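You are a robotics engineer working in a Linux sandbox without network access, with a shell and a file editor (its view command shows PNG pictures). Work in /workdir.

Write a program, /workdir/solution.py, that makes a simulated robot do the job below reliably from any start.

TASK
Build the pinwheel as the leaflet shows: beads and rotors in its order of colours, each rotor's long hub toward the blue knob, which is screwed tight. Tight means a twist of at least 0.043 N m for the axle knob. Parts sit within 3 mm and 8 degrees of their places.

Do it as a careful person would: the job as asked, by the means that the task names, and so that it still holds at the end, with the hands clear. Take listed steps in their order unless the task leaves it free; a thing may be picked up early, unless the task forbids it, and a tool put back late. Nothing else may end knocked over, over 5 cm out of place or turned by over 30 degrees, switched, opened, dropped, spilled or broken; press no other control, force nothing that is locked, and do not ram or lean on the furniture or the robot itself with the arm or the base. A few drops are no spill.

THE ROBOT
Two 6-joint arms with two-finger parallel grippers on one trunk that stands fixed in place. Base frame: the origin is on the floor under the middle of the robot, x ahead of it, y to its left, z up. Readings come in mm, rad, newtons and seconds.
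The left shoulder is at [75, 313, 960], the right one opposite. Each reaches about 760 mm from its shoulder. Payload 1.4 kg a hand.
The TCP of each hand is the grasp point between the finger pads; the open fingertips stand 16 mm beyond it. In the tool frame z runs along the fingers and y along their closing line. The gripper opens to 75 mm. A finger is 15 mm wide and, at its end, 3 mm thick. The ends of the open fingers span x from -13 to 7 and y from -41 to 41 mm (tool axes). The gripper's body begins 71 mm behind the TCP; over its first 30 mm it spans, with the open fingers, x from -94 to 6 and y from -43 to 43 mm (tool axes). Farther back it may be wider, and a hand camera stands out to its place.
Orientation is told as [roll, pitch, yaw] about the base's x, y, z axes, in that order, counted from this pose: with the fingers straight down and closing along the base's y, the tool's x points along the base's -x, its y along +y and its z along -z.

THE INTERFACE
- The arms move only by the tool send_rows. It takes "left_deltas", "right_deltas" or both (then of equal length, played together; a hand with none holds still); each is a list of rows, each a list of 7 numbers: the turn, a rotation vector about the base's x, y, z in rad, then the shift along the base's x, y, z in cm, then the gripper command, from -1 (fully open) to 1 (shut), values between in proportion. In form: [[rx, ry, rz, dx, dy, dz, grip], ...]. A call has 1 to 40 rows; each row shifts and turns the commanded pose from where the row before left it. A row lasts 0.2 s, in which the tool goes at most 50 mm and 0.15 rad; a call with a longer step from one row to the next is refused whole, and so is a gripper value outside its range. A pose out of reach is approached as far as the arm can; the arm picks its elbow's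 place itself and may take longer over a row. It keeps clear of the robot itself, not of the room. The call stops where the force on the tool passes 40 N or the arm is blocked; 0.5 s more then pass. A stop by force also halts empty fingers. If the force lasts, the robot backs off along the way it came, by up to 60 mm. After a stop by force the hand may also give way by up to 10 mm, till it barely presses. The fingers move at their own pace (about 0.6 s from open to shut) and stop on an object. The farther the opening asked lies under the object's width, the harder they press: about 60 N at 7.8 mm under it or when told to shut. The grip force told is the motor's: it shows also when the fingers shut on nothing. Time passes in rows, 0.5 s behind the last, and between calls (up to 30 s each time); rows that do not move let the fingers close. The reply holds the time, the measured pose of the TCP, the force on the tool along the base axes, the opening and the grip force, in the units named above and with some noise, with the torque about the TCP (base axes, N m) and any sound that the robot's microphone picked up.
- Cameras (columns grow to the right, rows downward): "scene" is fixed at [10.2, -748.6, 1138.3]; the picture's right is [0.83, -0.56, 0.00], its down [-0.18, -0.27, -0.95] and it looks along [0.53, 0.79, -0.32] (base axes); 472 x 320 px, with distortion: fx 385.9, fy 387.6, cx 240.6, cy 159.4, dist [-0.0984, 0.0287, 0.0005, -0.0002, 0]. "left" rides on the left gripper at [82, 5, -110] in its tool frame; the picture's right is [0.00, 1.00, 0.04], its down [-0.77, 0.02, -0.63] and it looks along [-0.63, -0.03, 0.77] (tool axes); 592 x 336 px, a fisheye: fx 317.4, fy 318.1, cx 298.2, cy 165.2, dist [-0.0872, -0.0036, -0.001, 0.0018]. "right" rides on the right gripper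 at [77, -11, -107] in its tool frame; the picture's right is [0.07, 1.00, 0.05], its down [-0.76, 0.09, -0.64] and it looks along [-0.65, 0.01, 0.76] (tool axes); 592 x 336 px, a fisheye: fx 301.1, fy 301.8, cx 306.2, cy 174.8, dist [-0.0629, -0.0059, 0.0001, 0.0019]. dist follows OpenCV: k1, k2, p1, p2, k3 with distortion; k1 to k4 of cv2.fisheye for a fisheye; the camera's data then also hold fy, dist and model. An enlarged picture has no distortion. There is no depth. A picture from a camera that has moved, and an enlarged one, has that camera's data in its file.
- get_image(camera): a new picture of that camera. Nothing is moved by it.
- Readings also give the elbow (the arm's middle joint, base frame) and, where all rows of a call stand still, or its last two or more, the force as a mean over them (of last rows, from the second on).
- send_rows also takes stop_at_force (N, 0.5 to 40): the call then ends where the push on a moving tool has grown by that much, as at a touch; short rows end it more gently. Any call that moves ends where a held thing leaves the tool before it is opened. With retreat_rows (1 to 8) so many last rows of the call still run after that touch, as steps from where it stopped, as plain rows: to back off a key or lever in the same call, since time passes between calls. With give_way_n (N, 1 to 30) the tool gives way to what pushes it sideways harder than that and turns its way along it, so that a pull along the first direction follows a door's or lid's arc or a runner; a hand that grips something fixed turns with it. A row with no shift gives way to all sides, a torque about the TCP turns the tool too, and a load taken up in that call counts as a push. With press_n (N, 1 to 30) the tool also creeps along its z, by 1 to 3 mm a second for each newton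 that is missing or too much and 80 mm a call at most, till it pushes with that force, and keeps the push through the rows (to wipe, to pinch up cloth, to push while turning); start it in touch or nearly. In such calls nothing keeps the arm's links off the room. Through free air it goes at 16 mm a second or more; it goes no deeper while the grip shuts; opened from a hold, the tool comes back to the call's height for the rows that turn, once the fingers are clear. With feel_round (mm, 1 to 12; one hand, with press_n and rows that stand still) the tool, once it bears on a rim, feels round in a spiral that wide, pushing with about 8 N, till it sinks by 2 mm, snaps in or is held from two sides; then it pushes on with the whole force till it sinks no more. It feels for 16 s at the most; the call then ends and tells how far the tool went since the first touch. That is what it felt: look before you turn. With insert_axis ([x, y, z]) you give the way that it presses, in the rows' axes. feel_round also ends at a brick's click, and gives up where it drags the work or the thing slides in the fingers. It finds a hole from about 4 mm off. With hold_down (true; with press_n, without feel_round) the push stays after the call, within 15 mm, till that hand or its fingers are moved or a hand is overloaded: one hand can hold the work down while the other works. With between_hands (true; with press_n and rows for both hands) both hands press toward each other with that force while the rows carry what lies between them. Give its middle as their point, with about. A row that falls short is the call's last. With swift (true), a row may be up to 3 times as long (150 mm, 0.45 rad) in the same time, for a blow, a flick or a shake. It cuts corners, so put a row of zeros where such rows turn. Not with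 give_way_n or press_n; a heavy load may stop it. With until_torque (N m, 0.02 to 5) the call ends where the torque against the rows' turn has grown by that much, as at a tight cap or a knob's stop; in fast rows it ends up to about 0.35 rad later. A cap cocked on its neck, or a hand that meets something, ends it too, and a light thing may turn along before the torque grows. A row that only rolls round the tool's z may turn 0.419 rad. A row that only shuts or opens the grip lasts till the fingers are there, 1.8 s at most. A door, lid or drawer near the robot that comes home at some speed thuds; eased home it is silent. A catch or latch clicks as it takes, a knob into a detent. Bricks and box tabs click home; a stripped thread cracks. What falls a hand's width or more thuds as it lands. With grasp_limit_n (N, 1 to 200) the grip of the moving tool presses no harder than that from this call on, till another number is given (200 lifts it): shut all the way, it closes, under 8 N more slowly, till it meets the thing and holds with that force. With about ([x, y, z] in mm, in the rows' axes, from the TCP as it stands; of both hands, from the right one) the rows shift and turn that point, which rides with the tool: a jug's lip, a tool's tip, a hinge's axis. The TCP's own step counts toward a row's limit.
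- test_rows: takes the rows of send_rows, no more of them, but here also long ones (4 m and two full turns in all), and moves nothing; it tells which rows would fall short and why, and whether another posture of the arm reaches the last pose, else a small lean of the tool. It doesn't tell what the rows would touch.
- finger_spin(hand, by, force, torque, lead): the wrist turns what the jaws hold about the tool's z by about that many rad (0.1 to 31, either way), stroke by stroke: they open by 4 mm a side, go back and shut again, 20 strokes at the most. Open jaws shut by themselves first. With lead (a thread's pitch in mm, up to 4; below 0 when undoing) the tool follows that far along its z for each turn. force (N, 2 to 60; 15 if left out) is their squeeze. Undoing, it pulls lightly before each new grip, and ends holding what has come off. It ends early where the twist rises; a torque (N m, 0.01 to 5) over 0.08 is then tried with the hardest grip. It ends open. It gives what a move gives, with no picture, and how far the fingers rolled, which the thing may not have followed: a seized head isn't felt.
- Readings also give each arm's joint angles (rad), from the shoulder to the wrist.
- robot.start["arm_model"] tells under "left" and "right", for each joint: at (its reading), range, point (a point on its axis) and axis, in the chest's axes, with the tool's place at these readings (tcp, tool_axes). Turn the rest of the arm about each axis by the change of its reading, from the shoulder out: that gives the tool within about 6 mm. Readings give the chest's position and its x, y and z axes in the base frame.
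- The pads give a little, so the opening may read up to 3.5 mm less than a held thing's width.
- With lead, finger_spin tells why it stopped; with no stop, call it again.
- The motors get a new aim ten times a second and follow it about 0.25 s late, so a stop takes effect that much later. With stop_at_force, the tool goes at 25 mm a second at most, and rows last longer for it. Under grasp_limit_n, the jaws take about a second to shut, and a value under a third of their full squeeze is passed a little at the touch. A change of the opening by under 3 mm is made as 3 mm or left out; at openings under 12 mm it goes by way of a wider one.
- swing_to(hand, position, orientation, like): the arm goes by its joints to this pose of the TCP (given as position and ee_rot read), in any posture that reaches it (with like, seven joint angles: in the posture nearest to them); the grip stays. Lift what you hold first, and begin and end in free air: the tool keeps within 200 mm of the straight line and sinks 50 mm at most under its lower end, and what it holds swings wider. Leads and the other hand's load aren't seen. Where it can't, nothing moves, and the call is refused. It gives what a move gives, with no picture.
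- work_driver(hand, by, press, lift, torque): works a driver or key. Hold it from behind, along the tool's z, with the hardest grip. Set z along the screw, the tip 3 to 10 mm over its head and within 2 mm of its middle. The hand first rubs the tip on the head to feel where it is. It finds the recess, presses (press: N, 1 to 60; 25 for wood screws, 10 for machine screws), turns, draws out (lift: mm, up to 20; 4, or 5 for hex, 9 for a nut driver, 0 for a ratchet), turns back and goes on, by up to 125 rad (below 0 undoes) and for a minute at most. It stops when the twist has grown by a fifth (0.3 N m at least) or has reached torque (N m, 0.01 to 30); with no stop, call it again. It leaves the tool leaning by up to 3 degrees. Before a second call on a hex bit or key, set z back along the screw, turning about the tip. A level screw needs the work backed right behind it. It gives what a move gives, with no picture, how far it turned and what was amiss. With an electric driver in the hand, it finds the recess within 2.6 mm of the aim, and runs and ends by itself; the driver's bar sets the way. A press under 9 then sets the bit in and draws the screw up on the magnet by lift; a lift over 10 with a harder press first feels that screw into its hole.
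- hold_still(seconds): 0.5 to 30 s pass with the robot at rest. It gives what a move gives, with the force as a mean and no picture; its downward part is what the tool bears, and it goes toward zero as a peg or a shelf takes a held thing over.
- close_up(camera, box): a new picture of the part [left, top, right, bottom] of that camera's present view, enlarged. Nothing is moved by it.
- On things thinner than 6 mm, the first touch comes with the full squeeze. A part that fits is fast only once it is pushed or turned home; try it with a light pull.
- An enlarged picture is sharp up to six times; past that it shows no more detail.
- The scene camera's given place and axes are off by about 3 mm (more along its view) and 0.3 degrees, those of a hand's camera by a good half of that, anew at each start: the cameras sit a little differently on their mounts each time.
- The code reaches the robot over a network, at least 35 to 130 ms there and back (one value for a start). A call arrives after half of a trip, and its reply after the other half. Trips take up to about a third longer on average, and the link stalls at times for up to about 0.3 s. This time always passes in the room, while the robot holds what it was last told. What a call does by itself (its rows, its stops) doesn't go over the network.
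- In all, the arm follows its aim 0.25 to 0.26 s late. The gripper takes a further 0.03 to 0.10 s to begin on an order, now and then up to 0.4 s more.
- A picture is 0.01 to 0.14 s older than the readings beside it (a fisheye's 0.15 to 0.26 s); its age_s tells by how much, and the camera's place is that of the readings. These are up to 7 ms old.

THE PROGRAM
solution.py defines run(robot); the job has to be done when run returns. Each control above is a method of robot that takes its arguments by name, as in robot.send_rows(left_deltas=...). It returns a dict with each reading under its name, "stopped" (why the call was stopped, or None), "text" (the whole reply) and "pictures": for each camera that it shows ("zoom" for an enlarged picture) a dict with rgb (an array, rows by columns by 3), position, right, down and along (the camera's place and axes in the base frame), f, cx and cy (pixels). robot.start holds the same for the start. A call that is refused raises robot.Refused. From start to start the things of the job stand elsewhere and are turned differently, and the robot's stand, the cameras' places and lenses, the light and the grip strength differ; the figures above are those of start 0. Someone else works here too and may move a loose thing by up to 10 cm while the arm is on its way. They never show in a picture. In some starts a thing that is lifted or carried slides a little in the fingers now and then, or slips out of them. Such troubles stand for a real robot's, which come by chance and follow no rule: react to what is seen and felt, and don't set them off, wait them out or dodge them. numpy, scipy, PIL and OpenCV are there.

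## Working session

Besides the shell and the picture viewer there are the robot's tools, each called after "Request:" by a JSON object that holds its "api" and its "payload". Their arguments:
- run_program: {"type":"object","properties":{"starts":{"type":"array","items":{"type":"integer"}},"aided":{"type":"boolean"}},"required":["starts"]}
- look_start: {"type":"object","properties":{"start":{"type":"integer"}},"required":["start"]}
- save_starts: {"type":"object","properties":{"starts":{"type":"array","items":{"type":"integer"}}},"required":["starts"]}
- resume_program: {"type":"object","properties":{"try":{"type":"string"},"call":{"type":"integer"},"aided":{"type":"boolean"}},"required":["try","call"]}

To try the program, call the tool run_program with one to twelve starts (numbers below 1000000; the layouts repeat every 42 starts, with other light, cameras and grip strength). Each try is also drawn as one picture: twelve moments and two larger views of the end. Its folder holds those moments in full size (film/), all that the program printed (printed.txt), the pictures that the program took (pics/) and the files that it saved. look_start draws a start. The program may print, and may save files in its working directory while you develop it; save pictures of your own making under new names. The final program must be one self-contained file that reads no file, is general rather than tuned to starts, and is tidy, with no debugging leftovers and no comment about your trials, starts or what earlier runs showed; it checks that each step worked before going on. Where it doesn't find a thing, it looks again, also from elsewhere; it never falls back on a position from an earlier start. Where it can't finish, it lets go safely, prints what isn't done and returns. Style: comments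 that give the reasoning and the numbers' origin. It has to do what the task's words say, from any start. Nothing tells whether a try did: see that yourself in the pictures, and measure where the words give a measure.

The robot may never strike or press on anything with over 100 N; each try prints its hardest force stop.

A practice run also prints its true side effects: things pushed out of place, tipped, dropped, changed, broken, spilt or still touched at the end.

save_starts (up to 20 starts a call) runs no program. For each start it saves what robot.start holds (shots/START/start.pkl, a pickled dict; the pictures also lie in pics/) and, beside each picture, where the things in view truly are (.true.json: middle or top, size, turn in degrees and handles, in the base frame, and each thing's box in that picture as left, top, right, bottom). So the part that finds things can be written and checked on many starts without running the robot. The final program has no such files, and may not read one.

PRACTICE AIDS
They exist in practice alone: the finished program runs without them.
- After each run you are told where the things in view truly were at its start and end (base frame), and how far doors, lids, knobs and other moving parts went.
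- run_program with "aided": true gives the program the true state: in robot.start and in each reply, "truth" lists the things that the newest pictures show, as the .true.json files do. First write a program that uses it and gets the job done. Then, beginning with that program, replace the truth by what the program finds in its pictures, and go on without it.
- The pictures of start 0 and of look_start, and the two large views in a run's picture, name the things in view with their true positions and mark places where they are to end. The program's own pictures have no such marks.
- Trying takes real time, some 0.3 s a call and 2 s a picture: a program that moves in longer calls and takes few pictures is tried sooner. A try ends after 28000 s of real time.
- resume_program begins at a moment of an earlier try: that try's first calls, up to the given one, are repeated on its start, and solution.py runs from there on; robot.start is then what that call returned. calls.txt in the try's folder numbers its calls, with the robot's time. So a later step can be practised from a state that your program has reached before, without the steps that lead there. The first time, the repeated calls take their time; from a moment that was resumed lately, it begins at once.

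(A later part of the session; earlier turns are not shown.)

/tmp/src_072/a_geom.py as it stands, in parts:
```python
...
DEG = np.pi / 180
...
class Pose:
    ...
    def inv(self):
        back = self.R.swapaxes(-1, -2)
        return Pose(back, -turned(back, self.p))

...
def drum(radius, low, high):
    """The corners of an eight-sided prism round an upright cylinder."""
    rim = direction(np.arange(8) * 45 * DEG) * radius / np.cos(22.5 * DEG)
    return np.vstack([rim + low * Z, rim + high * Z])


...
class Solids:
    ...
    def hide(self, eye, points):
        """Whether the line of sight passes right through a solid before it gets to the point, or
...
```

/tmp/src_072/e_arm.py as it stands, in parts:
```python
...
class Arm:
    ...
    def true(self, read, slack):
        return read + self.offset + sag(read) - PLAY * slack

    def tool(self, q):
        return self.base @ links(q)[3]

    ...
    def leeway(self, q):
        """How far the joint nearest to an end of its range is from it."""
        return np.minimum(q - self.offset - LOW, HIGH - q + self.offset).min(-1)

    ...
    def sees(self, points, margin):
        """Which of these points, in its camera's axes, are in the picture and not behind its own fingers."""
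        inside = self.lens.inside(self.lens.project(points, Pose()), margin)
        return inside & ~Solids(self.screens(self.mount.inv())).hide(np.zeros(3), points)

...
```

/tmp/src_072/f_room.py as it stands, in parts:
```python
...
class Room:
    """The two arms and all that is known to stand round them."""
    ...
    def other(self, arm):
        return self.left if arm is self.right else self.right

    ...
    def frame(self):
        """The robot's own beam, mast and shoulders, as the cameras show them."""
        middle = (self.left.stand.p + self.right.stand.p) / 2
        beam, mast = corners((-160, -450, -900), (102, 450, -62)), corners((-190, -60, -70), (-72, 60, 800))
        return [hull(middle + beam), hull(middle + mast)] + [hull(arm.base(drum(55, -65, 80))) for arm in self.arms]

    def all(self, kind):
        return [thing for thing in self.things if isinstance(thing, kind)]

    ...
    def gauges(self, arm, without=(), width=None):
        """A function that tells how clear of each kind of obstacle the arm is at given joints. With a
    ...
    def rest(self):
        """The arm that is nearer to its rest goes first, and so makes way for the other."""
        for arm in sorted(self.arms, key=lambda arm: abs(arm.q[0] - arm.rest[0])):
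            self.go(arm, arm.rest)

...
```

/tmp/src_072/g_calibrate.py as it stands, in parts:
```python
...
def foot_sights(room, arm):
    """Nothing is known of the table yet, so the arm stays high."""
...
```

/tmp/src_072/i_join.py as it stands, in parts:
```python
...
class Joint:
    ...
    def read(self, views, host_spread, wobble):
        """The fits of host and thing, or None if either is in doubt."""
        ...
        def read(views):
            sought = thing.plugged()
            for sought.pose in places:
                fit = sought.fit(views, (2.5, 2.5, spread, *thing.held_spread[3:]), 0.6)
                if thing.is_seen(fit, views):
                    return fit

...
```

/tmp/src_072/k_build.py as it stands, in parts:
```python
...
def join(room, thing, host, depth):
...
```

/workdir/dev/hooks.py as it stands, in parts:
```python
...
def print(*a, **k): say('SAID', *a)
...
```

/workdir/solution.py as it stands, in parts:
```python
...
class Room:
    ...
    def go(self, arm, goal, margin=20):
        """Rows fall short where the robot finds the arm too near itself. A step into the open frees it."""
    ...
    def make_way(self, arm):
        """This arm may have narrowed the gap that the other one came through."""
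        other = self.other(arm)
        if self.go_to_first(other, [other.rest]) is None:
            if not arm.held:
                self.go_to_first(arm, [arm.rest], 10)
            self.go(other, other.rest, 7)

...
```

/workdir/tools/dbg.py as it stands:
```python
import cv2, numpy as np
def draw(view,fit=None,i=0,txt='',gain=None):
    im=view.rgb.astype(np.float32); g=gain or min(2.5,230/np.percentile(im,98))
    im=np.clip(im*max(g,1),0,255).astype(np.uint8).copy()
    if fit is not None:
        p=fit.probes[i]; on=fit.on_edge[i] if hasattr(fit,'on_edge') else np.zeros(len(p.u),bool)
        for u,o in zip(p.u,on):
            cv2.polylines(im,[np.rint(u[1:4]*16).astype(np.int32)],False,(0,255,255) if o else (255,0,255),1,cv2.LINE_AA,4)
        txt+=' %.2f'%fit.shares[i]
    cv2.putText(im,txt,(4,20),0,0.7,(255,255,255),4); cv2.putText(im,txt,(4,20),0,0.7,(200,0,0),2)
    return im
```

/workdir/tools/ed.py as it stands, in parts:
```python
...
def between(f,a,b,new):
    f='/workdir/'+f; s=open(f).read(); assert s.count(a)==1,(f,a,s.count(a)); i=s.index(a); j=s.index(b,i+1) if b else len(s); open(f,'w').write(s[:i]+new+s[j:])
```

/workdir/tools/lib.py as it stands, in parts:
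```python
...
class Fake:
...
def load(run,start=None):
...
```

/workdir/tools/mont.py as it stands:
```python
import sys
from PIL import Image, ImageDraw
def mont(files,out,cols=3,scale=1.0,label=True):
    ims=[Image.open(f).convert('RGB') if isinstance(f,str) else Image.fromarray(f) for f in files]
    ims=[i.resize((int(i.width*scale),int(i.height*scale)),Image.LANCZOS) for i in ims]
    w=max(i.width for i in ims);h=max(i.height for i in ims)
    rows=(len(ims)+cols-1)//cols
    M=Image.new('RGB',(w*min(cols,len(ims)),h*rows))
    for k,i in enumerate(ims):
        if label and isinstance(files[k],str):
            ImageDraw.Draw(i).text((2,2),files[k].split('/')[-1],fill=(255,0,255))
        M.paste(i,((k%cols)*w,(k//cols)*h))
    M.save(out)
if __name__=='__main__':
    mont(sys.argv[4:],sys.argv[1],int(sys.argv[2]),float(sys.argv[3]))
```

View /tmp/m38.png

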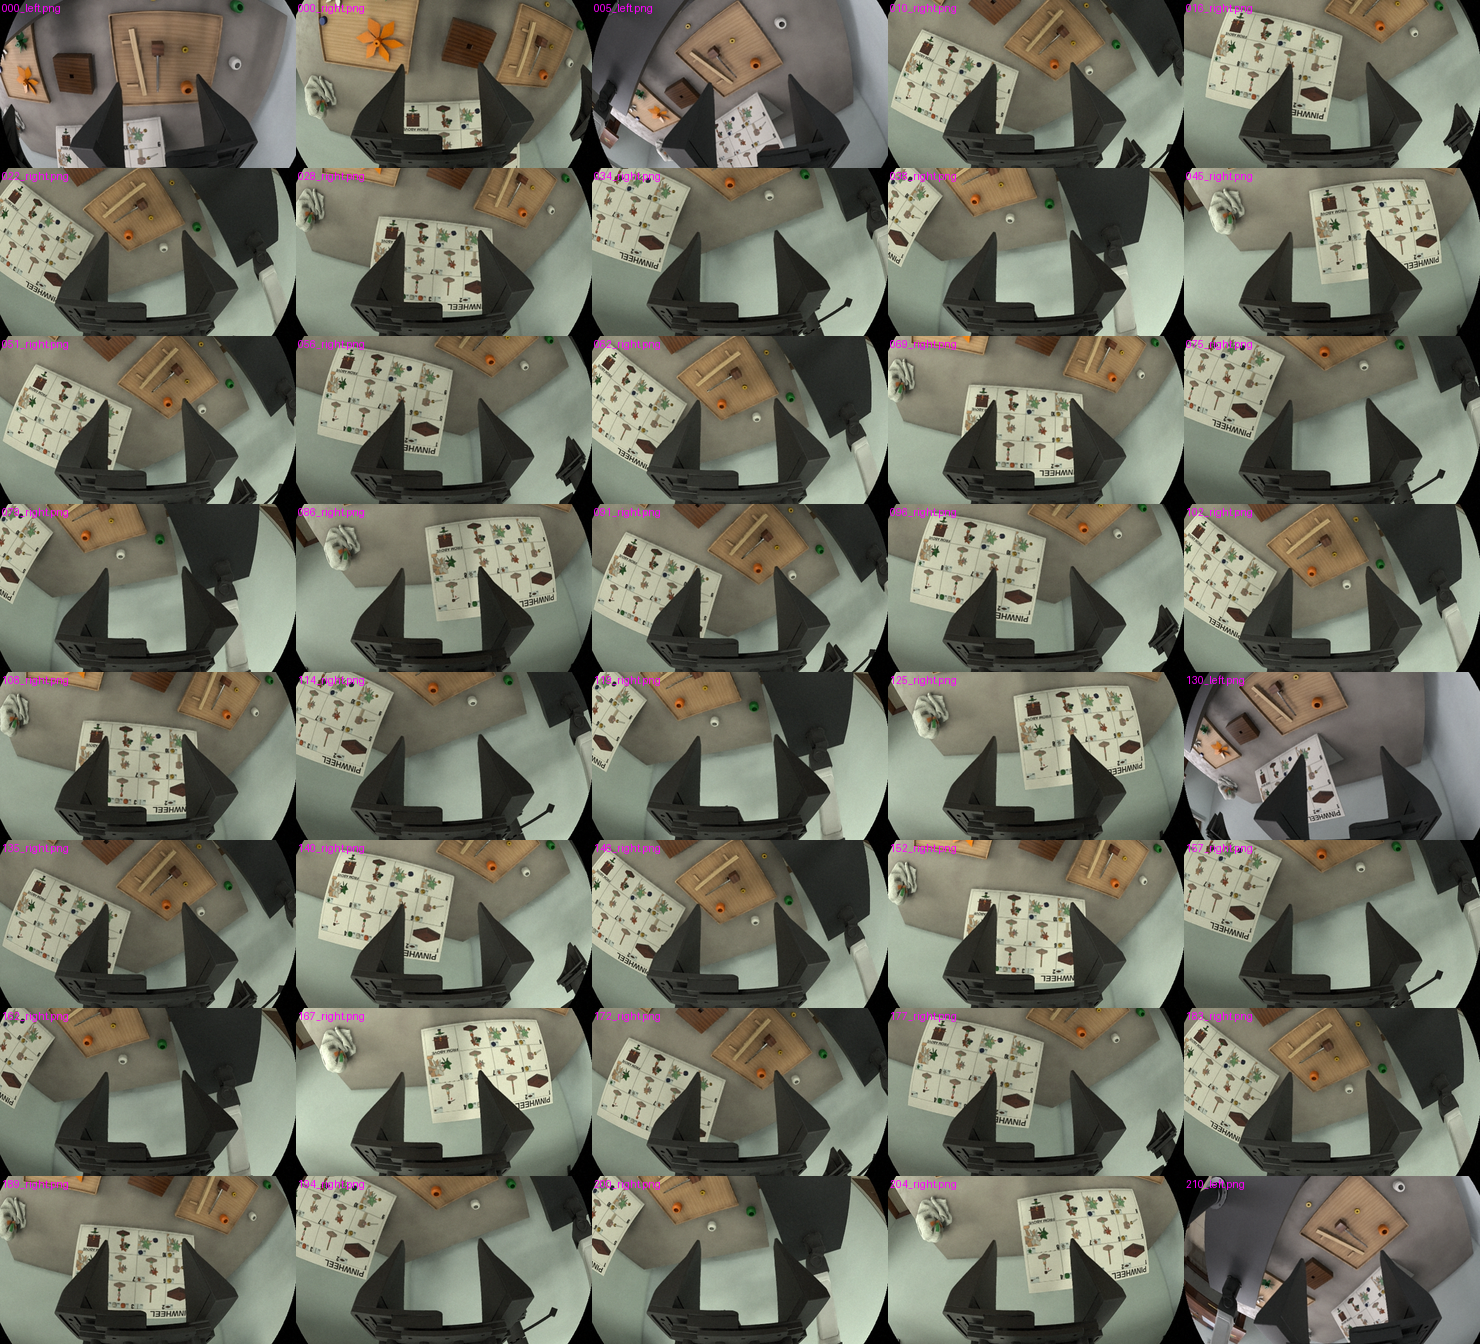

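```bash
cd /workdir && ls shots | tr '\n' ' '; sed -n 1,140p src/e_arm.py
```

```text
0 1 10 11 12 13 14 15 16 17 18 19 2 20 21 22 23 24 25 26 27 28 29 3 30 31 4 5 6 7 8 9 

# ---------------------------------------------------------------- an arm
# Link lengths and joint ranges are those of robot.start["arm_model"]. The joints here are the
# turn of the base, three pitches, and the wrist's swing and roll, counted alike for both arms.

LOW = np.array([-2.5, -1.535, 0.3, -1.535, -1.535, -2.059])
HIGH = np.array([2.5, 2.059, 3.054, 1.535, 1.535, 2.059])
SHOULDER, UPPER_ARM, FOREARM, KNUCKLE = (20, 0, 40.9), (0, 0, 264), (245, 0, 60), (74, 0, 0)
TOOL = Pose(rot(Y, np.pi / 2), (166.2, 0, -44.1))   # in the frame of the roll joint

# Measured with the cameras, per joint: how far a link bends under its load (rad per N m), the
# play of the gears, and how far friction keeps the motor behind its aim (rad).
SAG = np.array([0, 0.55, 1.1, 4.5, 14, 0]) / 1000
PLAY = np.array([2.6, 1, 0, 0.7, 1.3, 1]) / 1000
LAG = np.array([0.7, 3.5, 3.5, 14, 11, 11]) / 1000
STIFFNESS = np.array([400, 350, 500, 10.5, 10.5, 10.5])     # N m per rad between aim and motor, from the force readings
MOST_LAG = 12   # mm; a free tool rests up to 9 mm off its aim

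# The finger on the +y side, from its pad outwards, as measured with the other hand's camera.
FINGER = np.array([(6.5, 0, 16), (-6, 0, 16), (6.5, 3, 16), (-6, 3, 16), (6.5, 22, -49), (6.5, 0, -66), (6.5, 22, -66),
                   (-75, 0, -52), (-75, 22, -52), (-92, 0, -66), (-92, 22, -66)])

FELL_SHORT = "it fell short"


def links(q):
    """Frames of the upper arm, forearm, knuckle and tool, from the arm's base."""
    q = np.asarray(q, float)
    upper = Pose(rot(Z, q[..., 0])) @ Pose(rot(Y, q[..., 1]), SHOULDER)
    fore = upper @ Pose(rot(Y, q[..., 2] - np.pi / 2), UPPER_ARM)
    knuckle = fore @ Pose(rot(Y, q[..., 3]), FOREARM)
    return upper, fore, knuckle, knuckle @ Pose(rot(Z, q[..., 4]) @ rot(X, q[..., 5]), KNUCKLE) @ TOOL


def joints_for(tool):
    """The inverse of links, with the elbow up; out of reach, the elbow comes out straight."""
    wrist = tool @ TOOL.inv()
    yaw = heading(wrist.p)
    wrist = Pose(rot(Z, -yaw)) @ wrist
    pitch = np.arctan2(-wrist.x[..., 2], wrist.x[..., 0])
    r = wrist.p[..., 0] - SHOULDER[0] - KNUCKLE[0] * np.cos(pitch)
    z = wrist.p[..., 2] - SHOULDER[2] + KNUCKLE[0] * np.sin(pitch)
    a, b = norm(UPPER_ARM), norm(FOREARM)
    bend = np.arccos(np.clip((r * r + z * z - a * a - b * b) / (2 * a * b), -1, 1))
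    shoulder = np.arctan2(r, z) - np.arctan2(b * np.sin(bend), a + b * np.cos(bend))
    elbow = bend + np.arctan2(FOREARM[2], FOREARM[0])
    return np.stack([yaw, shoulder, elbow, wrap(pitch - shoulder - elbow + np.pi / 2),
                     np.arcsin(np.clip(wrist.x[..., 1], -1, 1)), np.arctan2(-wrist.z[..., 1], wrist.y[..., 1])], -1)


def sag(q):
    """How far the arm's own weight bends each joint; masses (kg) are estimates for such an arm."""
    upper, fore, knuckle, tool = links(q)
    wrist = knuckle(KNUCKLE)
    masses = (1.47, (upper.p + fore.p) / 2), (0.98, (fore.p + knuckle.p) / 2), (0.87, knuckle((64, 0, 0))), \
        (0.6, tool((-44, 0, -85)))
    axes = (upper.p, upper.y), (fore.p, upper.y), (knuckle.p, upper.y), (wrist, knuckle.z)
    load = np.zeros(np.shape(q))
    for j, (point, axis) in enumerate(axes):
        load[..., j + 1] = sum(dot(np.cross(at - point, -9.81e-3 * mass * Z), axis) for mass, at in masses[j:])
    return SAG * load


def rod(a, b, radius, n):
    return np.c_[np.linspace(a, b, n), np.linspace(*np.broadcast_to(radius, 2), n)]


class Arm:
    """One arm. Poses and joints are true ones, as far as the calibration knows them, unless
    they are called read or aimed: those are in the robot's own, uncorrected terms."""
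    thuds = 0   # how often something has been heard to fall

    def __init__(self, robot, side):
        start, model = robot.start, robot.start["arm_model"][side]
        chest = Pose(np.transpose(start["chest axes"]), start["chest position"])
        self.robot, self.side = robot, side
        self.stand = Pose(p=chest(model["point"][0]))
        self.outward = np.sign(self.stand.p[1])
        self.rest = np.array([0, 0, 1.5, 1.3, 0, 0])    # hand high over the table's edge
        self.lens = View(start["pictures"][side])
        tool = chest @ Pose(rot(rotvec(np.transpose(model["tool_axes"]))), model["tcp"])
        self.told_mount = tool.inv() @ self.lens.told
        self.read = self.aim = joints_for(self.stand.inv() @ tool)
        self.slack = np.zeros(6)    # on which side of its play each gear lies, -1 to 1
        self.bias = np.zeros(6)     # what the motors lack on top of LAG
        self.load = np.zeros(6)     # the joints' torques in a push, N m
        self.opening = self.width = start[side + "_gripper_width"]
        self.held = self.grasp = None   # the thing in the fingers, and its pose in the tool's frame
        self.trail = []             # the last postures that it has passed
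        self.set_errors(np.zeros(17))

    def set_errors(self, errors):
        self.base = self.stand.nudged(errors[:6])
        self.mount = self.told_mount.nudged(errors[6:12])
        self.offset = np.r_[0, errors[12:]]

    def true(self, read, slack):
        return read + self.offset + sag(read) - PLAY * slack

    def tool(self, q):
        return self.base @ links(q)[3]

    def joints(self, tool):
        return joints_for(self.base.inv() @ tool)

    def levers(self, q, point):
        """How a point of the tool's frame moves with each joint, mm per rad."""
        moved = self.tool(q + 1e-4 * np.eye(7, 6, -1))(point)
        return (moved[1:] - moved[0]) / 1e-4

    def leeway(self, q):
        """How far the joint nearest to an end of its range is from it."""
        return np.minimum(q - self.offset - LOW, HIGH - q + self.offset).min(-1)

    q = property(lambda self: self.true(self.read, self.slack) - SAG * self.load)
    pose = property(lambda self: self.tool(self.q))

    # ------------------------------------------------------------ its body

    def balls(self, q, width, load=None):
        """Balls (x, y, z, radius) that cover the arm; load is points that ride with the tool."""
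        upper, fore, knuckle, tool = (self.base @ link for link in links(q))
        finger = np.vstack([rod((4.5, 1.7, 14), (-5, 1.7, 14), 2, 4), rod((3.5, 2.7, 7), (-10, 2.7, 7), 3, 4),
                            rod((2, 4.5, -3), (-17, 4.5, -3), 5, 3), rod((0, 7, -18), (-29, 7, -18), 8, 3),
                            rod((-2, 11, -36), (-44, 11, -36), 12, 3), rod((-4, 14, -60), (-82, 14, -60), 15, 5)])
        finger[:, 1] += width / 2
        plate = np.c_[corners((-76, -36, -80), (-12, 36, -80))[::2], np.full(4, 22)]
        plate = np.vstack([plate, rod((-80, 0, -80), (-8, 0, -80), 17, 2)])
        hand = np.vstack([finger, finger * [1, -1, 1, 1], plate, rod((-44, 0, -102), (-44, 0, -170), (42, 36), 3),
                          rod((0, 0, -118), self.mount.p - 8 * self.mount.z, (12, 20), 5)]
                         + ([] if load is None else [np.c_[load, np.zeros(len(load))]]))
        parts = ((tool, hand), (knuckle, np.array([(0, 0, 0, 48), (40, 0, 45, 38), (74, 0, 60, 42)])),
                 (fore, np.vstack([(0, 0, 0, 55), rod((50, 0, 58), (200, 0, 60), 40, 4)])),
                 (upper, rod((0, 0, 150), (0, 0, 210), 45, 2)))
        return np.concatenate([frame(b[:, :3]) for frame, b in parts], -2), np.concatenate([b[:, 3] for _, b in parts])

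    def screens(self, tool):
        """The fingers and the hand, as solids that block a view."""
        finger = FINGER + Y * self.width / 2
```

Request:
{"api": "save_starts", "payload": {"starts": [38,37]}}

```text
shots/38: start.pkl, pics/000_scene.true.json, pics/000_right.true.json, pics/000_left.true.json
shots/37: start.pkl, pics/000_scene.true.json, pics/000_right.true.json, pics/000_left.true.json
```

```bash
cd /workdir && cat > /tmp/cov.py <<'E'
exec(open('/workdir/tools/lib.py').read())
OLD=[(y,0.1,1.4,p) for y,p in ((35, 1.5), (25, 1.3), (50, 1.5), (10, 1.5), (45, 1.2), (65, 1.3), (-10, 1.3))]
def cover(room,arm,P,show=True):
    xs=np.arange(240,721,40); ys=np.arange(400,-401,-50)
    C=np.zeros((len(xs),len(ys)),int)
    for yaw,s,e,p in P:
        q=np.array([-arm.outward*yaw*DEG,s,e,p,0,0]); cam=arm.tool(q)@arm.mount
        o=room.other(arm); S=Solids(room.frame())
        for i,x in enumerate(xs):
            for j,y in enumerate(ys):
                pts=np.array([x,y,770])+drum(75,-30,0)
                C[i,j]+=arm.sees(cam.inv()(pts),15).all() and not S.hide(cam.p,pts).any()
        if show: print(arm.side,(yaw,s,e,p),'tcp',arm.tool(q).p.round(),'cam',cam.p.round(),'clear',room.gauges(arm)(q[None])[:,0].round(),'lee',arm.leeway(q).round(2))
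    for i,x in list(enumerate(xs))[::-1]: print(x,' '.join(str(c) if c else '.' for c in C[i]))
if __name__=='__main__':
    room=Room(Fake(38))
    for a in room.arms: a.read=a.rest.copy()
    for a in room.arms: cover(room,a,OLD)
    for s,e in ((0,1.65),(-0.1,1.7),(0.1,1.6),(0.2,1.5),(0.3,1.35)):
        cover(room,room.right,[(y,s,e,1.5) for y in (15,45,70)])
E
python /tmp/cov.py
```

```text
left (35, 0.1, 1.4, 1.5) tcp [ 287.  141. 1056.] cam [ 212.  202. 1150.] clear [277.  65.] lee 0.03
left (25, 0.1, 1.4, 1.3) tcp [ 355.  162. 1059.] cam [ 256.  216. 1132.] clear [310.  65.] lee 0.23
left (50, 0.1, 1.4, 1.5) tcp [ 238.   88. 1056.] cam [ 182.  166. 1150.] clear [236.  65.] lee 0.03
left (10, 0.1, 1.4, 1.5) tcp [ 333.  252. 1056.] cam [ 240.  275. 1150.] clear [407.  65.] lee 0.03
left (45, 0.1, 1.4, 1.2) tcp [ 307.   53. 1064.] cam [ 227.  142. 1125.] clear [207.  65.] lee 0.34
left (65, 0.1, 1.4, 1.3) tcp [ 198.    5. 1059.] cam [ 156.  110. 1132.] clear [188.  65.] lee 0.23
left (-10, 0.1, 1.4, 1.3) tcp [ 381.  357. 1059.] cam [ 269.  343. 1132.] clear [499.  65.] lee 0.23
720 3 3 2 4 3 4 4 4 4 4 4 3 3 3 3 3 3
680 3 3 3 4 4 4 5 5 4 4 3 3 3 4 2 3 3
640 3 3 4 4 4 3 4 4 4 5 4 3 4 3 3 3 3
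600 2 3 4 4 4 4 3 4 4 5 4 4 4 3 3 3 4
560 2 2 2 5 4 4 3 2 5 5 4 5 3 3 4 4 3
520 2 2 3 3 4 4 3 2 5 5 6 4 4 4 4 3 3
480 1 1 1 2 2 3 2 3 3 6 5 5 4 4 4 3 3
440 1 1 1 1 2 3 3 2 4 3 5 5 4 4 4 3 3
400 . . . . 1 2 3 3 3 3 5 5 5 3 4 4 3
360 . . . . . . 2 3 3 3 4 5 4 4 4 4 4
320 . . . . . . . 2 3 3 5 4 4 4 5 5 5
280 . . . . . . . . 2 3 3 4 5 5 5 5 4
240 . . . . . . . . . . . . . . . . .
right (35, 0.1, 1.4, 1.5) tcp [ 287. -141. 1056.] cam [ 213. -198. 1152.] clear [277.  65.] lee 0.03
right (25, 0.1, 1.4, 1.3) tcp [ 355. -162. 1059.] cam [ 257. -213. 1135.] clear [310.  65.] lee 0.23
right (50, 0.1, 1.4, 1.5) tcp [ 238.  -88. 1056.] cam [ 182. -162. 1152.] clear [236.  65.] lee 0.03
right (10, 0.1, 1.4, 1.5) tcp [ 333. -252. 1056.] cam [ 242. -273. 1152.] clear [407.  65.] lee 0.03
right (45, 0.1, 1.4, 1.2) tcp [ 307.  -53. 1064.] cam [ 227. -139. 1129.] clear [207.  65.] lee 0.34
right (65, 0.1, 1.4, 1.3) tcp [ 198.   -5. 1059.] cam [ 155. -107. 1135.] clear [188.  65.] lee 0.23
right (-10, 0.1, 1.4, 1.3) tcp [ 381. -357. 1059.] cam [ 271. -342. 1135.] clear [499.  65.] lee 0.23
720 3 2 3 4 3 3 4 3 4 4 4 3 3 4 3 3 3
680 3 3 2 3 3 3 3 5 4 4 3 4 4 3 3 3 3
640 3 3 3 1 4 4 4 5 4 4 5 3 4 4 4 3 3
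600 3 3 3 3 4 4 4 5 4 4 3 4 4 4 4 3 2
560 3 4 3 3 3 4 3 4 4 1 2 2 2 2 2 1 2
520 3 3 4 4 3 3 5 4 3 1 1 1 3 2 2 1 .
480 2 3 3 4 4 4 4 4 2 1 1 3 2 2 1 1 1
440 3 2 4 4 4 5 4 1 2 2 3 2 1 . . . .
400 3 3 4 3 5 4 3 2 2 3 1 . . . . . .
360 4 4 4 4 3 3 2 3 2 . . . . . . . .
320 4 5 4 4 2 2 2 1 1 . . . . . . . .
280 3 4 5 3 2 1 1 1 . . . . . . . . .
240 . . . . . . . . . . . . . . . . .
right (15, 0, 1.65, 1.5) tcp [ 275. -242. 1025.] cam [ 202. -267. 1134.] clear [391.  66.] lee 0.03
right (45, 0, 1.65, 1.5) tcp [ 218. -142. 1025.] cam [ 166. -201. 1134.] clear [272.  66.] lee 0.03
right (70, 0, 1.65, 1.5) tcp [ 136.  -91. 1025.] cam [ 114. -165. 1134.] clear [210.  66.] lee 0.03
720 . . . . . . 1 1 1 1 . . . 1 1 1 .
680 . . . . . . 1 1 1 2 2 1 . 1 1 1 .
640 . . . . . . . 1 1 1 2 1 . 1 1 1 .
600 . . . . . . . 1 1 1 2 2 . 1 1 1 1
560 . . . . . . . . 1 1 2 2 1 1 1 1 1
520 1 . . . . 1 1 . 1 1 1 2 2 1 1 1 1
480 1 1 . . 1 1 1 . 1 1 1 2 2 1 1 1 1
440 1 1 1 1 . 1 1 1 . 1 1 2 1 1 1 . .
400 1 1 1 1 1 . 1 1 1 1 1 1 1 1 . 1 1
360 1 1 1 1 1 1 1 1 1 . 1 1 2 1 1 1 .
320 1 1 2 1 1 1 1 1 2 1 3 1 . . . . .
280 1 1 2 2 2 1 1 1 1 3 1 . . . . . .
240 . . . . . . . . . . . . . . . . .
right (15, -0.1, 1.7, 1.5) tcp [ 259. -247. 1034.] cam [ 180. -273. 1139.] clear [396.  65.] lee 0.03
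right (45, -0.1, 1.7, 1.5) tcp [ 206. -154. 1034.] cam [ 151. -216. 1139.] clear [295.  65.] lee 0.03
right (70, -0.1, 1.7, 1.5) tcp [ 131. -106. 1034.] cam [ 107. -186. 1139.] clear [229.  65.] lee 0.03
720 . . . . . . 1 1 1 2 2 1 . 1 1 1 1
680 . . . . . . . 1 1 2 2 1 . 1 1 1 1
640 . . . . . . . 1 1 2 2 2 . 1 1 1 1
600 . . . . . 1 . 1 1 1 2 2 1 1 1 1 1
560 . . . . 1 1 . . 1 1 2 2 2 1 1 1 1
520 1 . . 1 1 1 1 . 1 1 1 2 2 1 1 1 1
480 1 1 . 1 1 1 1 . 1 1 1 2 2 1 1 1 1
440 1 1 1 1 1 1 1 1 . 1 1 2 1 1 1 . .
400 1 1 1 1 1 1 1 1 1 1 1 1 1 1 . 1 1
360 1 2 1 1 1 1 1 1 1 . 1 1 2 1 1 1 .
320 1 2 2 2 1 1 1 1 2 1 3 2 . . . . .
280 2 2 2 2 2 1 1 1 1 3 1 . . . . . .
240 . . . . . . . . . . . . . . . . .
right (15, 0.1, 1.6, 1.5) tcp [ 291. -238. 1013.] cam [ 223. -261. 1126.] clear [388.  65.] lee 0.03
right (45, 0.1, 1.6, 1.5) tcp [ 229. -131. 1013.] cam [ 182. -185. 1126.] clear [249.  65.] lee 0.03
right (70, 0.1, 1.6, 1.5) tcp [ 142.  -75. 1013.] cam [ 122. -145. 1126.] clear [194.  65.] lee 0.03
720 . . . . . . 1 1 1 1 . . . 1 1 1 .
680 . . . . . . 1 1 1 1 . . . 1 1 1 .
640 . . . . . . . 1 1 1 2 1 . 1 1 1 .
600 . . . . . . . 1 1 1 2 1 . 1 1 1 .
560 . . . . . . . . 1 1 1 2 . 1 1 1 1
520 1 . . . . . 1 . 1 1 1 2 2 1 1 1 1
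480 1 1 . . . 1 1 . . 1 1 2 2 1 1 1 1
440 1 1 1 1 . 1 1 1 . 1 1 1 1 1 1 . .
400 1 1 1 1 1 . 1 1 . 1 1 1 1 1 . 1 1
360 1 1 1 1 1 1 1 1 1 . 1 1 2 1 . 1 .
320 1 1 1 1 1 1 1 1 2 1 2 1 . . . . .
280 . 1 1 2 2 1 1 1 1 3 1 . . . . . .
240 . . . . . . . . . . . . . . . . .
right (15, 0.2, 1.5, 1.5) tcp [ 316. -231. 1009.] cam [ 248. -254. 1122.] clear [383.  63.] lee 0.03
right (45, 0.2, 1.5, 1.5) tcp [ 248. -113. 1009.] cam [ 200. -167. 1122.] clear [229.  63.] lee 0.03
right (70, 0.2, 1.5, 1.5) tcp [ 151.  -51. 1009.] cam [ 131. -120. 1122.] clear [176.  63.] lee 0.03
720 . . . . . . 1 1 1 . . . 1 1 1 . .
680 . . . . . . 1 1 1 1 . 1 1 1 1 1 .
640 . . . . . . . 1 1 1 1 1 1 1 1 1 .
600 . . . . . . . 1 1 1 2 1 1 1 1 1 .
560 1 . . . . . . 1 1 1 1 2 1 1 1 1 .
520 1 1 . . . . 1 . 1 1 1 2 1 1 1 1 1
480 1 1 1 . . 1 1 . 1 1 1 2 2 1 1 1 .
440 1 1 1 1 1 1 1 1 1 1 1 1 2 1 . . 1
400 1 1 1 1 1 1 1 1 . 1 1 . 2 . . . 1
360 1 1 1 1 1 1 1 2 1 1 1 1 1 . . . .
320 1 1 1 1 1 1 1 1 2 2 1 . . . . . .
280 . 1 2 2 2 1 1 1 2 2 . . . . . . .
240 . . . . . . . . . . . . . . . . .
right (15, 0.3, 1.35, 1.5) tcp [ 351. -222. 1013.] cam [ 277. -247. 1122.] clear [375.  59.] lee 0.03
right (45, 0.3, 1.35, 1.5) tcp [ 273.  -87. 1013.] cam [ 221. -145. 1122.] clear [210.  59.] lee 0.03
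right (70, 0.3, 1.35, 1.5) tcp [ 163.  -17. 1013.] cam [ 141.  -92. 1122.] clear [155.  59.] lee 0.03
720 . . . . . 1 1 1 1 1 1 1 1 1 1 . .
680 . . . . . 1 1 1 1 . 1 1 1 1 1 . .
640 . . . . . . 1 1 1 1 1 1 1 1 1 . .
600 1 . . . . . 1 1 1 1 1 1 1 1 1 1 .
560 1 1 . . 1 1 . 1 1 1 1 1 1 1 1 1 .
520 1 1 1 1 1 1 . 1 1 1 1 2 1 1 1 . 1
480 1 1 1 1 2 1 1 1 1 1 1 1 2 1 . . 1
440 1 1 1 1 1 2 1 1 1 1 1 . 2 1 . . 1
400 1 1 1 1 1 1 2 2 1 1 . 1 . . . . .
360 1 1 1 1 1 1 1 1 3 3 . . . . . . .
320 . 2 2 1 1 1 1 1 1 . . . . . . . .
280 1 1 2 2 1 1 . . 1 . . . . . . . .
240 . . . . . . . . . . . . . . . . .
```

```bash
cd /workdir && cat > /tmp/cov2.py <<'E'
exec(open('/workdir/tools/lib.py').read())
OLD=[(y,p,0) for y,p in ((35, 1.5), (25, 1.3), (50, 1.5), (10, 1.5), (45, 1.2), (65, 1.3), (-10, 1.3))]
xs=np.arange(280,721,40); ys=np.arange(400,-401,-50)
G=np.array([(x,y,770) for x in xs for y in ys])[:,None]+drum(75,-30,0)
def cover(room,arm,p):
    yaw,pitch,roll=p
    q=np.array([-arm.outward*yaw*DEG,0.1,1.4,pitch,0,-arm.outward*roll*DEG]); cam=arm.tool(q)@arm.mount
    g=G*[1,-arm.outward,1]
    return (arm.sees(cam.inv()(g.reshape(-1,3)),15)&~Solids(room.frame()).hide(cam.p,g.reshape(-1,3))).reshape(len(G),-1).all(1),q,cam
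def show(C):
    for i,x in list(enumerate(xs))[::-1]: print(x,' '.join(str(c) if c else '.' for c in C.reshape(len(xs),-1)[i]))
rooms=[Room(Fake(n)) for n in (38,37,0,5,11)]
for room in rooms:
    for a in room.arms: a.read=a.rest.copy()
A=[(r,a) for r in rooms for a in r.arms]
base=np.array([sum(cover(r,a,p)[0].astype(int) for p in OLD) for r,a in A])
cands=[(y,p,ro) for y in (-10,0,10,20,35,50,65) for p in (1.5,) for ro in (-110,-90,-70,-50,-30,30,50,70,90,110)]
CC={p:np.array([cover(r,a,p)[0] for r,a in A]) for p in cands}
for k in range(3):
    best=max(cands,key=lambda p:(CC[p]*0.2**base).sum()); base=base+CC[best]; cands.remove(best)
    r,a=A[1]; _,q,cam=cover(r,a,best)
    print(best,'uncovered',(base==0).sum(),'once',(base==1).sum(),'tcp',a.tool(q).p.round(),'cam',cam.p.round(),cam.z,'clear',r.gauges(a)(q[None])[:,0].round()); show(CC[best][1].astype(int))
print(); show(base[1]); print(); show(base.min(0))
E
python /tmp/cov2.py
```

```text
(65, 1.5, 50) uncovered 157 once 277 tcp [ 153.  -21. 1058.] cam [  72.  -59. 1158.] [ 0.63  0.25 -0.73] clear [201.  59.]
720 . . 1 1 1 1 1 . . . . . . . . 1 1
680 . . 1 1 1 1 1 . . . . . . . . 1 1
640 . . . 1 1 1 1 . . . . . . . . 1 1
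600 . . . 1 1 1 1 . . . . . . . 1 1 1
560 . . . . 1 1 1 . . . . . . . 1 1 1
520 . . . . 1 1 1 . . . . . . . 1 1 1
480 . . . . . 1 1 . . . . . . 1 1 1 1
440 . . . . . 1 1 1 . . . . . 1 1 1 1
400 . . . . . 1 1 1 . . . . 1 1 1 1 1
360 . . . . . . 1 1 . . . . 1 1 1 1 .
320 . . . . . . 1 1 . . 1 1 1 1 1 1 .
280 1 1 . . . 1 1 1 1 . 1 1 1 1 1 1 .
(50, 1.5, 70) uncovered 70 once 279 tcp [ 225.  -39. 1060.] cam [ 140.  -28. 1163.] [ 0.64 -0.13 -0.76] clear [238.  65.]
720 1 1 1 . . . . . . . 1 1 1 1 . . .
680 1 1 1 . . . . . . . 1 1 1 . . . .
640 1 1 1 . . . . . . 1 1 1 1 . . . .
600 1 1 1 1 . . . . . 1 1 1 1 . . . .
560 1 1 1 1 . . . . . 1 1 1 . . . . .
520 1 1 1 1 1 . . . . 1 1 1 . . . . .
480 1 1 1 1 1 . . . . 1 1 . . . . . .
440 1 1 1 1 1 . . 1 . 1 1 . . . . . .
400 . . . . 1 1 1 1 1 1 . . . . . . .
360 . . . . . . . 1 1 1 . . . . . . 1
320 . . . . . . . . . 1 1 . . . 1 1 1
280 . . . . . . . . . . . 1 1 1 1 1 1
(-10, 1.5, -110) uncovered 32 once 179 tcp [ 383. -399. 1064.] cam [ 386. -473. 1176.] [ 0.01  0.58 -0.81] clear [499.  65.]
720 . . . . . . . . . . 1 1 1 1 1 . .
680 . . . . . . . . . . . 1 1 1 1 . .
640 . . . . . . . . . . . . 1 1 1 . .
600 . . . . . . . . . . . . . . 1 . .
560 . . . . . . . . . . . . . . 1 . .
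520 . . . . . . . . . . . . . . . . .
480 . . . . . . . . . . . . . . 1 . .
440 . . . . . . . . . . . . . 1 1 . .
400 . . . . . . . 1 1 1 1 1 1 1 1 . .
360 . . . . . . . 1 1 1 1 1 1 1 1 1 .
320 . . . . . . . 1 1 1 1 1 . . . 1 .
280 . . . . . . . 1 1 1 . . . . . 1 .

720 4 3 5 5 4 4 5 3 4 4 6 5 5 6 4 4 4
680 4 4 4 4 4 4 4 5 4 4 4 6 6 4 4 4 4
640 4 4 4 2 5 5 5 5 4 5 6 4 6 5 5 4 4
600 4 4 4 5 5 5 5 5 4 5 4 5 5 4 6 4 3
560 4 5 4 4 4 5 4 4 4 2 3 3 2 2 4 2 3
520 4 4 5 5 5 4 6 4 3 2 2 2 3 2 3 2 1
480 3 4 4 5 5 5 5 4 2 2 2 3 2 3 3 2 2
440 4 3 5 5 5 6 5 3 2 3 4 2 1 2 2 1 1
400 3 3 4 3 6 6 5 5 4 5 2 1 2 2 2 1 1
360 4 4 4 4 3 3 3 6 4 2 1 1 2 2 2 2 1
320 4 5 4 4 2 2 3 3 2 2 3 2 1 1 2 3 1
280 4 5 5 3 2 2 2 3 2 1 1 2 2 2 2 3 1

720 3 3 3 3 3 3 3 3 4 3 5 5 4 3 2 3 3
680 3 3 3 3 3 3 4 3 4 3 3 4 4 3 2 3 3
640 4 4 3 2 3 3 4 4 3 2 4 4 5 4 2 3 3
600 3 4 4 2 2 4 4 4 3 3 3 4 3 3 1 2 2
560 3 4 4 4 2 4 4 4 2 2 2 2 2 1 1 1 1
520 3 4 4 4 4 4 4 3 2 1 2 2 2 1 1 1 .
480 2 3 4 5 5 4 4 2 1 1 2 1 1 1 1 . .
440 3 2 4 5 5 5 3 2 2 2 2 . . 1 1 1 .
400 2 3 3 3 4 3 4 3 3 2 1 1 2 2 2 1 .
360 2 3 3 3 2 1 3 4 1 2 1 1 2 2 2 1 .
320 2 3 3 2 2 . 2 3 1 1 1 1 1 . . 1 1
280 2 3 3 2 2 1 1 1 1 . . . . 1 1 1 1
```

```bash
cd /workdir && sed -i 's/for y in (-10,0,10,20,35,50,65)/for y in (10,20,30,40,50,65)/; s/for k in range(3)/for k in range(5)/; s/; show(CC\[best\]\[1\].astype(int))//' /tmp/cov2.py && python /tmp/cov2.py; grep -h -o '"name": "pinwheel foot"[^}]*"centre": \[[^]]*\]' shots/*/pics/000_scene.true.json | head -3; python - <<'E'
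import json,glob
P=[]
for d in sorted(glob.glob('/workdir/shots/*')):
    for f in glob.glob(d+'/pics/*.true.json'):
        j=json.load(open(f)); j=j if isinstance(j,list) else j.get('things',j)
        t=[t for t in j if t['name']=='pinwheel foot']
        if t: P.append([round(v) for v in t[0]['centre'][:2]]); break
print(sorted(P))
E
```

```text
(65, 1.5, 50) uncovered 157 once 277 tcp [ 153.  -21. 1058.] cam [  72.  -59. 1158.] [ 0.63  0.25 -0.73] clear [201.  59.]
(50, 1.5, 70) uncovered 70 once 279 tcp [ 225.  -39. 1060.] cam [ 140.  -28. 1163.] [ 0.64 -0.13 -0.76] clear [238.  65.]
(50, 1.5, 110) uncovered 35 once 201 tcp [ 244.  -16. 1064.] cam [ 191.   37. 1175.] [ 0.38 -0.44 -0.81] clear [209.  65.]
(50, 1.5, 50) uncovered 20 once 109 tcp [ 222.  -54. 1058.] cam [ 134.  -70. 1158.] [ 0.68  0.08 -0.73] clear [233.  65.]
(10, 1.5, -110) uncovered 7 once 75 tcp [ 398. -283. 1064.] cam [ 425. -351. 1176.] [-0.19  0.55 -0.81] clear [406.  65.]

720 5 4 6 7 6 6 7 6 7 6 5 4 4 5 3 4 4
680 5 5 5 5 6 6 6 8 7 6 5 5 5 3 3 4 4
640 4 4 4 3 6 7 7 8 7 7 7 4 5 4 4 4 4
600 4 4 4 5 5 6 7 8 6 7 5 5 5 4 5 5 3
560 5 5 4 4 4 5 5 6 5 4 4 3 2 2 4 3 3
520 5 4 5 5 5 4 6 6 4 3 2 3 3 2 4 3 3
480 4 5 4 5 5 5 5 5 4 3 2 4 2 4 3 4 4
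440 5 4 6 5 5 6 5 3 3 5 4 3 2 2 3 3 3
400 4 4 5 4 6 6 5 5 5 6 2 2 3 2 3 2 2
360 5 5 5 5 4 3 4 6 4 3 2 2 3 2 2 2 2
320 5 6 5 5 3 3 3 2 2 4 5 3 2 3 3 3 2
280 5 5 5 3 2 2 3 3 2 1 3 2 2 2 3 3 2

720 4 4 4 5 5 5 6 6 6 4 5 4 3 2 2 3 3
680 4 4 4 4 5 5 6 6 6 4 4 4 3 2 2 3 3
640 4 4 3 3 5 5 6 7 6 3 4 4 4 3 2 3 3
600 3 4 4 2 2 4 6 7 5 5 3 4 3 3 1 2 2
560 3 4 4 4 2 4 5 6 3 3 2 2 2 1 1 2 1
520 4 4 4 4 4 4 5 4 3 2 2 2 2 1 2 2 1
480 3 4 4 5 5 4 4 3 2 1 2 2 1 2 2 1 2
440 4 3 4 5 5 5 3 2 3 2 2 1 1 2 2 2 1
400 3 4 4 4 4 3 4 4 4 3 1 2 2 2 2 1 1
360 3 4 4 4 3 2 4 4 1 3 2 2 2 2 2 1 1
320 3 4 4 2 2 . 2 2 1 1 2 2 1 1 . 1 1
280 3 4 4 2 2 2 2 2 1 1 1 . . 1 1 1 1
"name": "pinwheel foot", "centre": [577.0, -6.0, 760.0]
"name": "pinwheel foot", "centre": [411.0, -30.0, 757.0]
"name": "pinwheel foot", "centre": [465.0, -66.0, 763.0]
[[338, -217], [363, -202], [379, -117], [399, -72], [411, -30], [418, -98], [419, -35], [424, -143], [432, -93], [445, -84], [451, -118], [459, -113], [459, -72], [461, 12], [465, -197], [465, -66], [475, -106], [478, 0], [485, 85], [497, 31], [499, -291], [503, 67], [512, 55], [524, 51], [527, -79], [532, -253], [543, 85], [551, -156], [553, -158], [560, -10], [571, -159], [577, -6], [582, -90], [587, -46]]
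```

```bash
cd /workdir && python - <<'E'
exec(open('tools/ed.py').read())
between('src/g_calibrate.py','def foot_sights(','        # Any likely height','''def foot_sights(room, arm):
    """Nothing is known of the table yet, so the arm stays high. The strip right before its own
    shoulder lies over the picture's top edge; rolling the hand brings it into the picture's wide sides."""
    ahead = (35, 1.5, 0), (25, 1.3, 0), (50, 1.5, 0), (10, 1.5, 0), (45, 1.2, 0), (65, 1.3, 0), (-10, 1.3, 0)
    rolled = (65, 1.5, 50), (50, 1.5, 110), (50, 1.5, 70), (50, 1.5, 50), (10, 1.5, -110)
    inward = -arm.outward * DEG
    for yaw, pitch, roll in ahead + rolled:
        room.make_way(arm)
        room.go(arm, np.array([inward * yaw, 0.1, 1.4, pitch, 0, inward * roll]))
''')
E
python tools/build.py && diff solution.py /tmp/final_072.py; (timeout 400 python tools/dry.py 38 > /tmp/dry38.txt 2>&1 &) ; cat > tools/check.py <<'E'
"""leaflet close-up beside the last pictures of the build"""
import sys,glob,os,numpy as np
from PIL import Image,ImageDraw
rows=[]
for run in sys.argv[2:]:
    F=sorted(glob.glob(f'/workdir/runs/{run}/pics/*_zoom.png'),key=lambda f:int(os.path.basename(f).split('_')[0]))
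    def paper(f):
        a=np.asarray(Image.open(f).convert('L').resize((200,200)),float)
        return (np.abs(np.diff(a,axis=0))[:,:-1]+np.abs(np.diff(a,axis=1))[:-1]>25).mean()*np.median(a)
    leaf=max(F[25:85],key=paper)
    end=sorted(glob.glob(f'/workdir/runs/{run}/film/*.png'))[-1]
    ims=[Image.open(leaf).convert('RGB').rotate(180),Image.open(end).convert('RGB')]
    w,h=ims[1].size; a=np.asarray(ims[1],float); b=(a[...,2]-1.5*a[...,:2].max(-1)>5)
    y,x=np.median(np.argwhere(b),0) if b.any() else (h/2,w/2)
    ims[1]=ims[1].crop((x-h*.2,y-h*.15,x+h*.2,y+h*.25))
    H=400; ims=[i.resize((min(int(i.width*H/i.height),560),H),Image.LANCZOS) for i in ims]
    R=Image.new('RGB',(960,H)); R.paste(ims[0],(0,0)); R.paste(ims[1],(560,0)); ImageDraw.Draw(R).text((565,3),run,fill=(255,0,255)); rows.append(R)
M=Image.new('RGB',(1920,400*((len(rows)+1)//2)))
for k,r in enumerate(rows): M.paste(r,(k%2*960,k//2*400))
M.save(sys.argv[1])
E
python tools/check.py /tmp/chk.png 072_start3{2,3,4,5,6,7,9} 072_start4{0,1}
```

```text
2425 lines
1495,1500c1495,1496
<     """Nothing is known of the table yet, so the arm stays high. The strip right before its own
<     shoulder lies over the picture's top edge; rolling the hand brings it into the picture's wide sides."""
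<     ahead = (35, 1.5, 0), (25, 1.3, 0), (50, 1.5, 0), (10, 1.5, 0), (45, 1.2, 0), (65, 1.3, 0), (-10, 1.3, 0)
<     rolled = (65, 1.5, 50), (50, 1.5, 110), (50, 1.5, 70), (50, 1.5, 50), (10, 1.5, -110)
<     inward = -arm.outward * DEG
<     for yaw, pitch, roll in ahead + rolled:
---
>     """Nothing is known of the table yet, so the arm stays high."""
>     for yaw, pitch in ((35, 1.5), (25, 1.3), (50, 1.5), (10, 1.5), (45, 1.2), (65, 1.3), (-10, 1.3)):
1502c1498
<         room.go(arm, np.array([inward * yaw, 0.1, 1.4, pitch, 0, inward * roll]))
---
>         room.go(arm, np.array([-arm.outward * yaw * DEG, 0.1, 1.4, pitch, 0, 0]))
```

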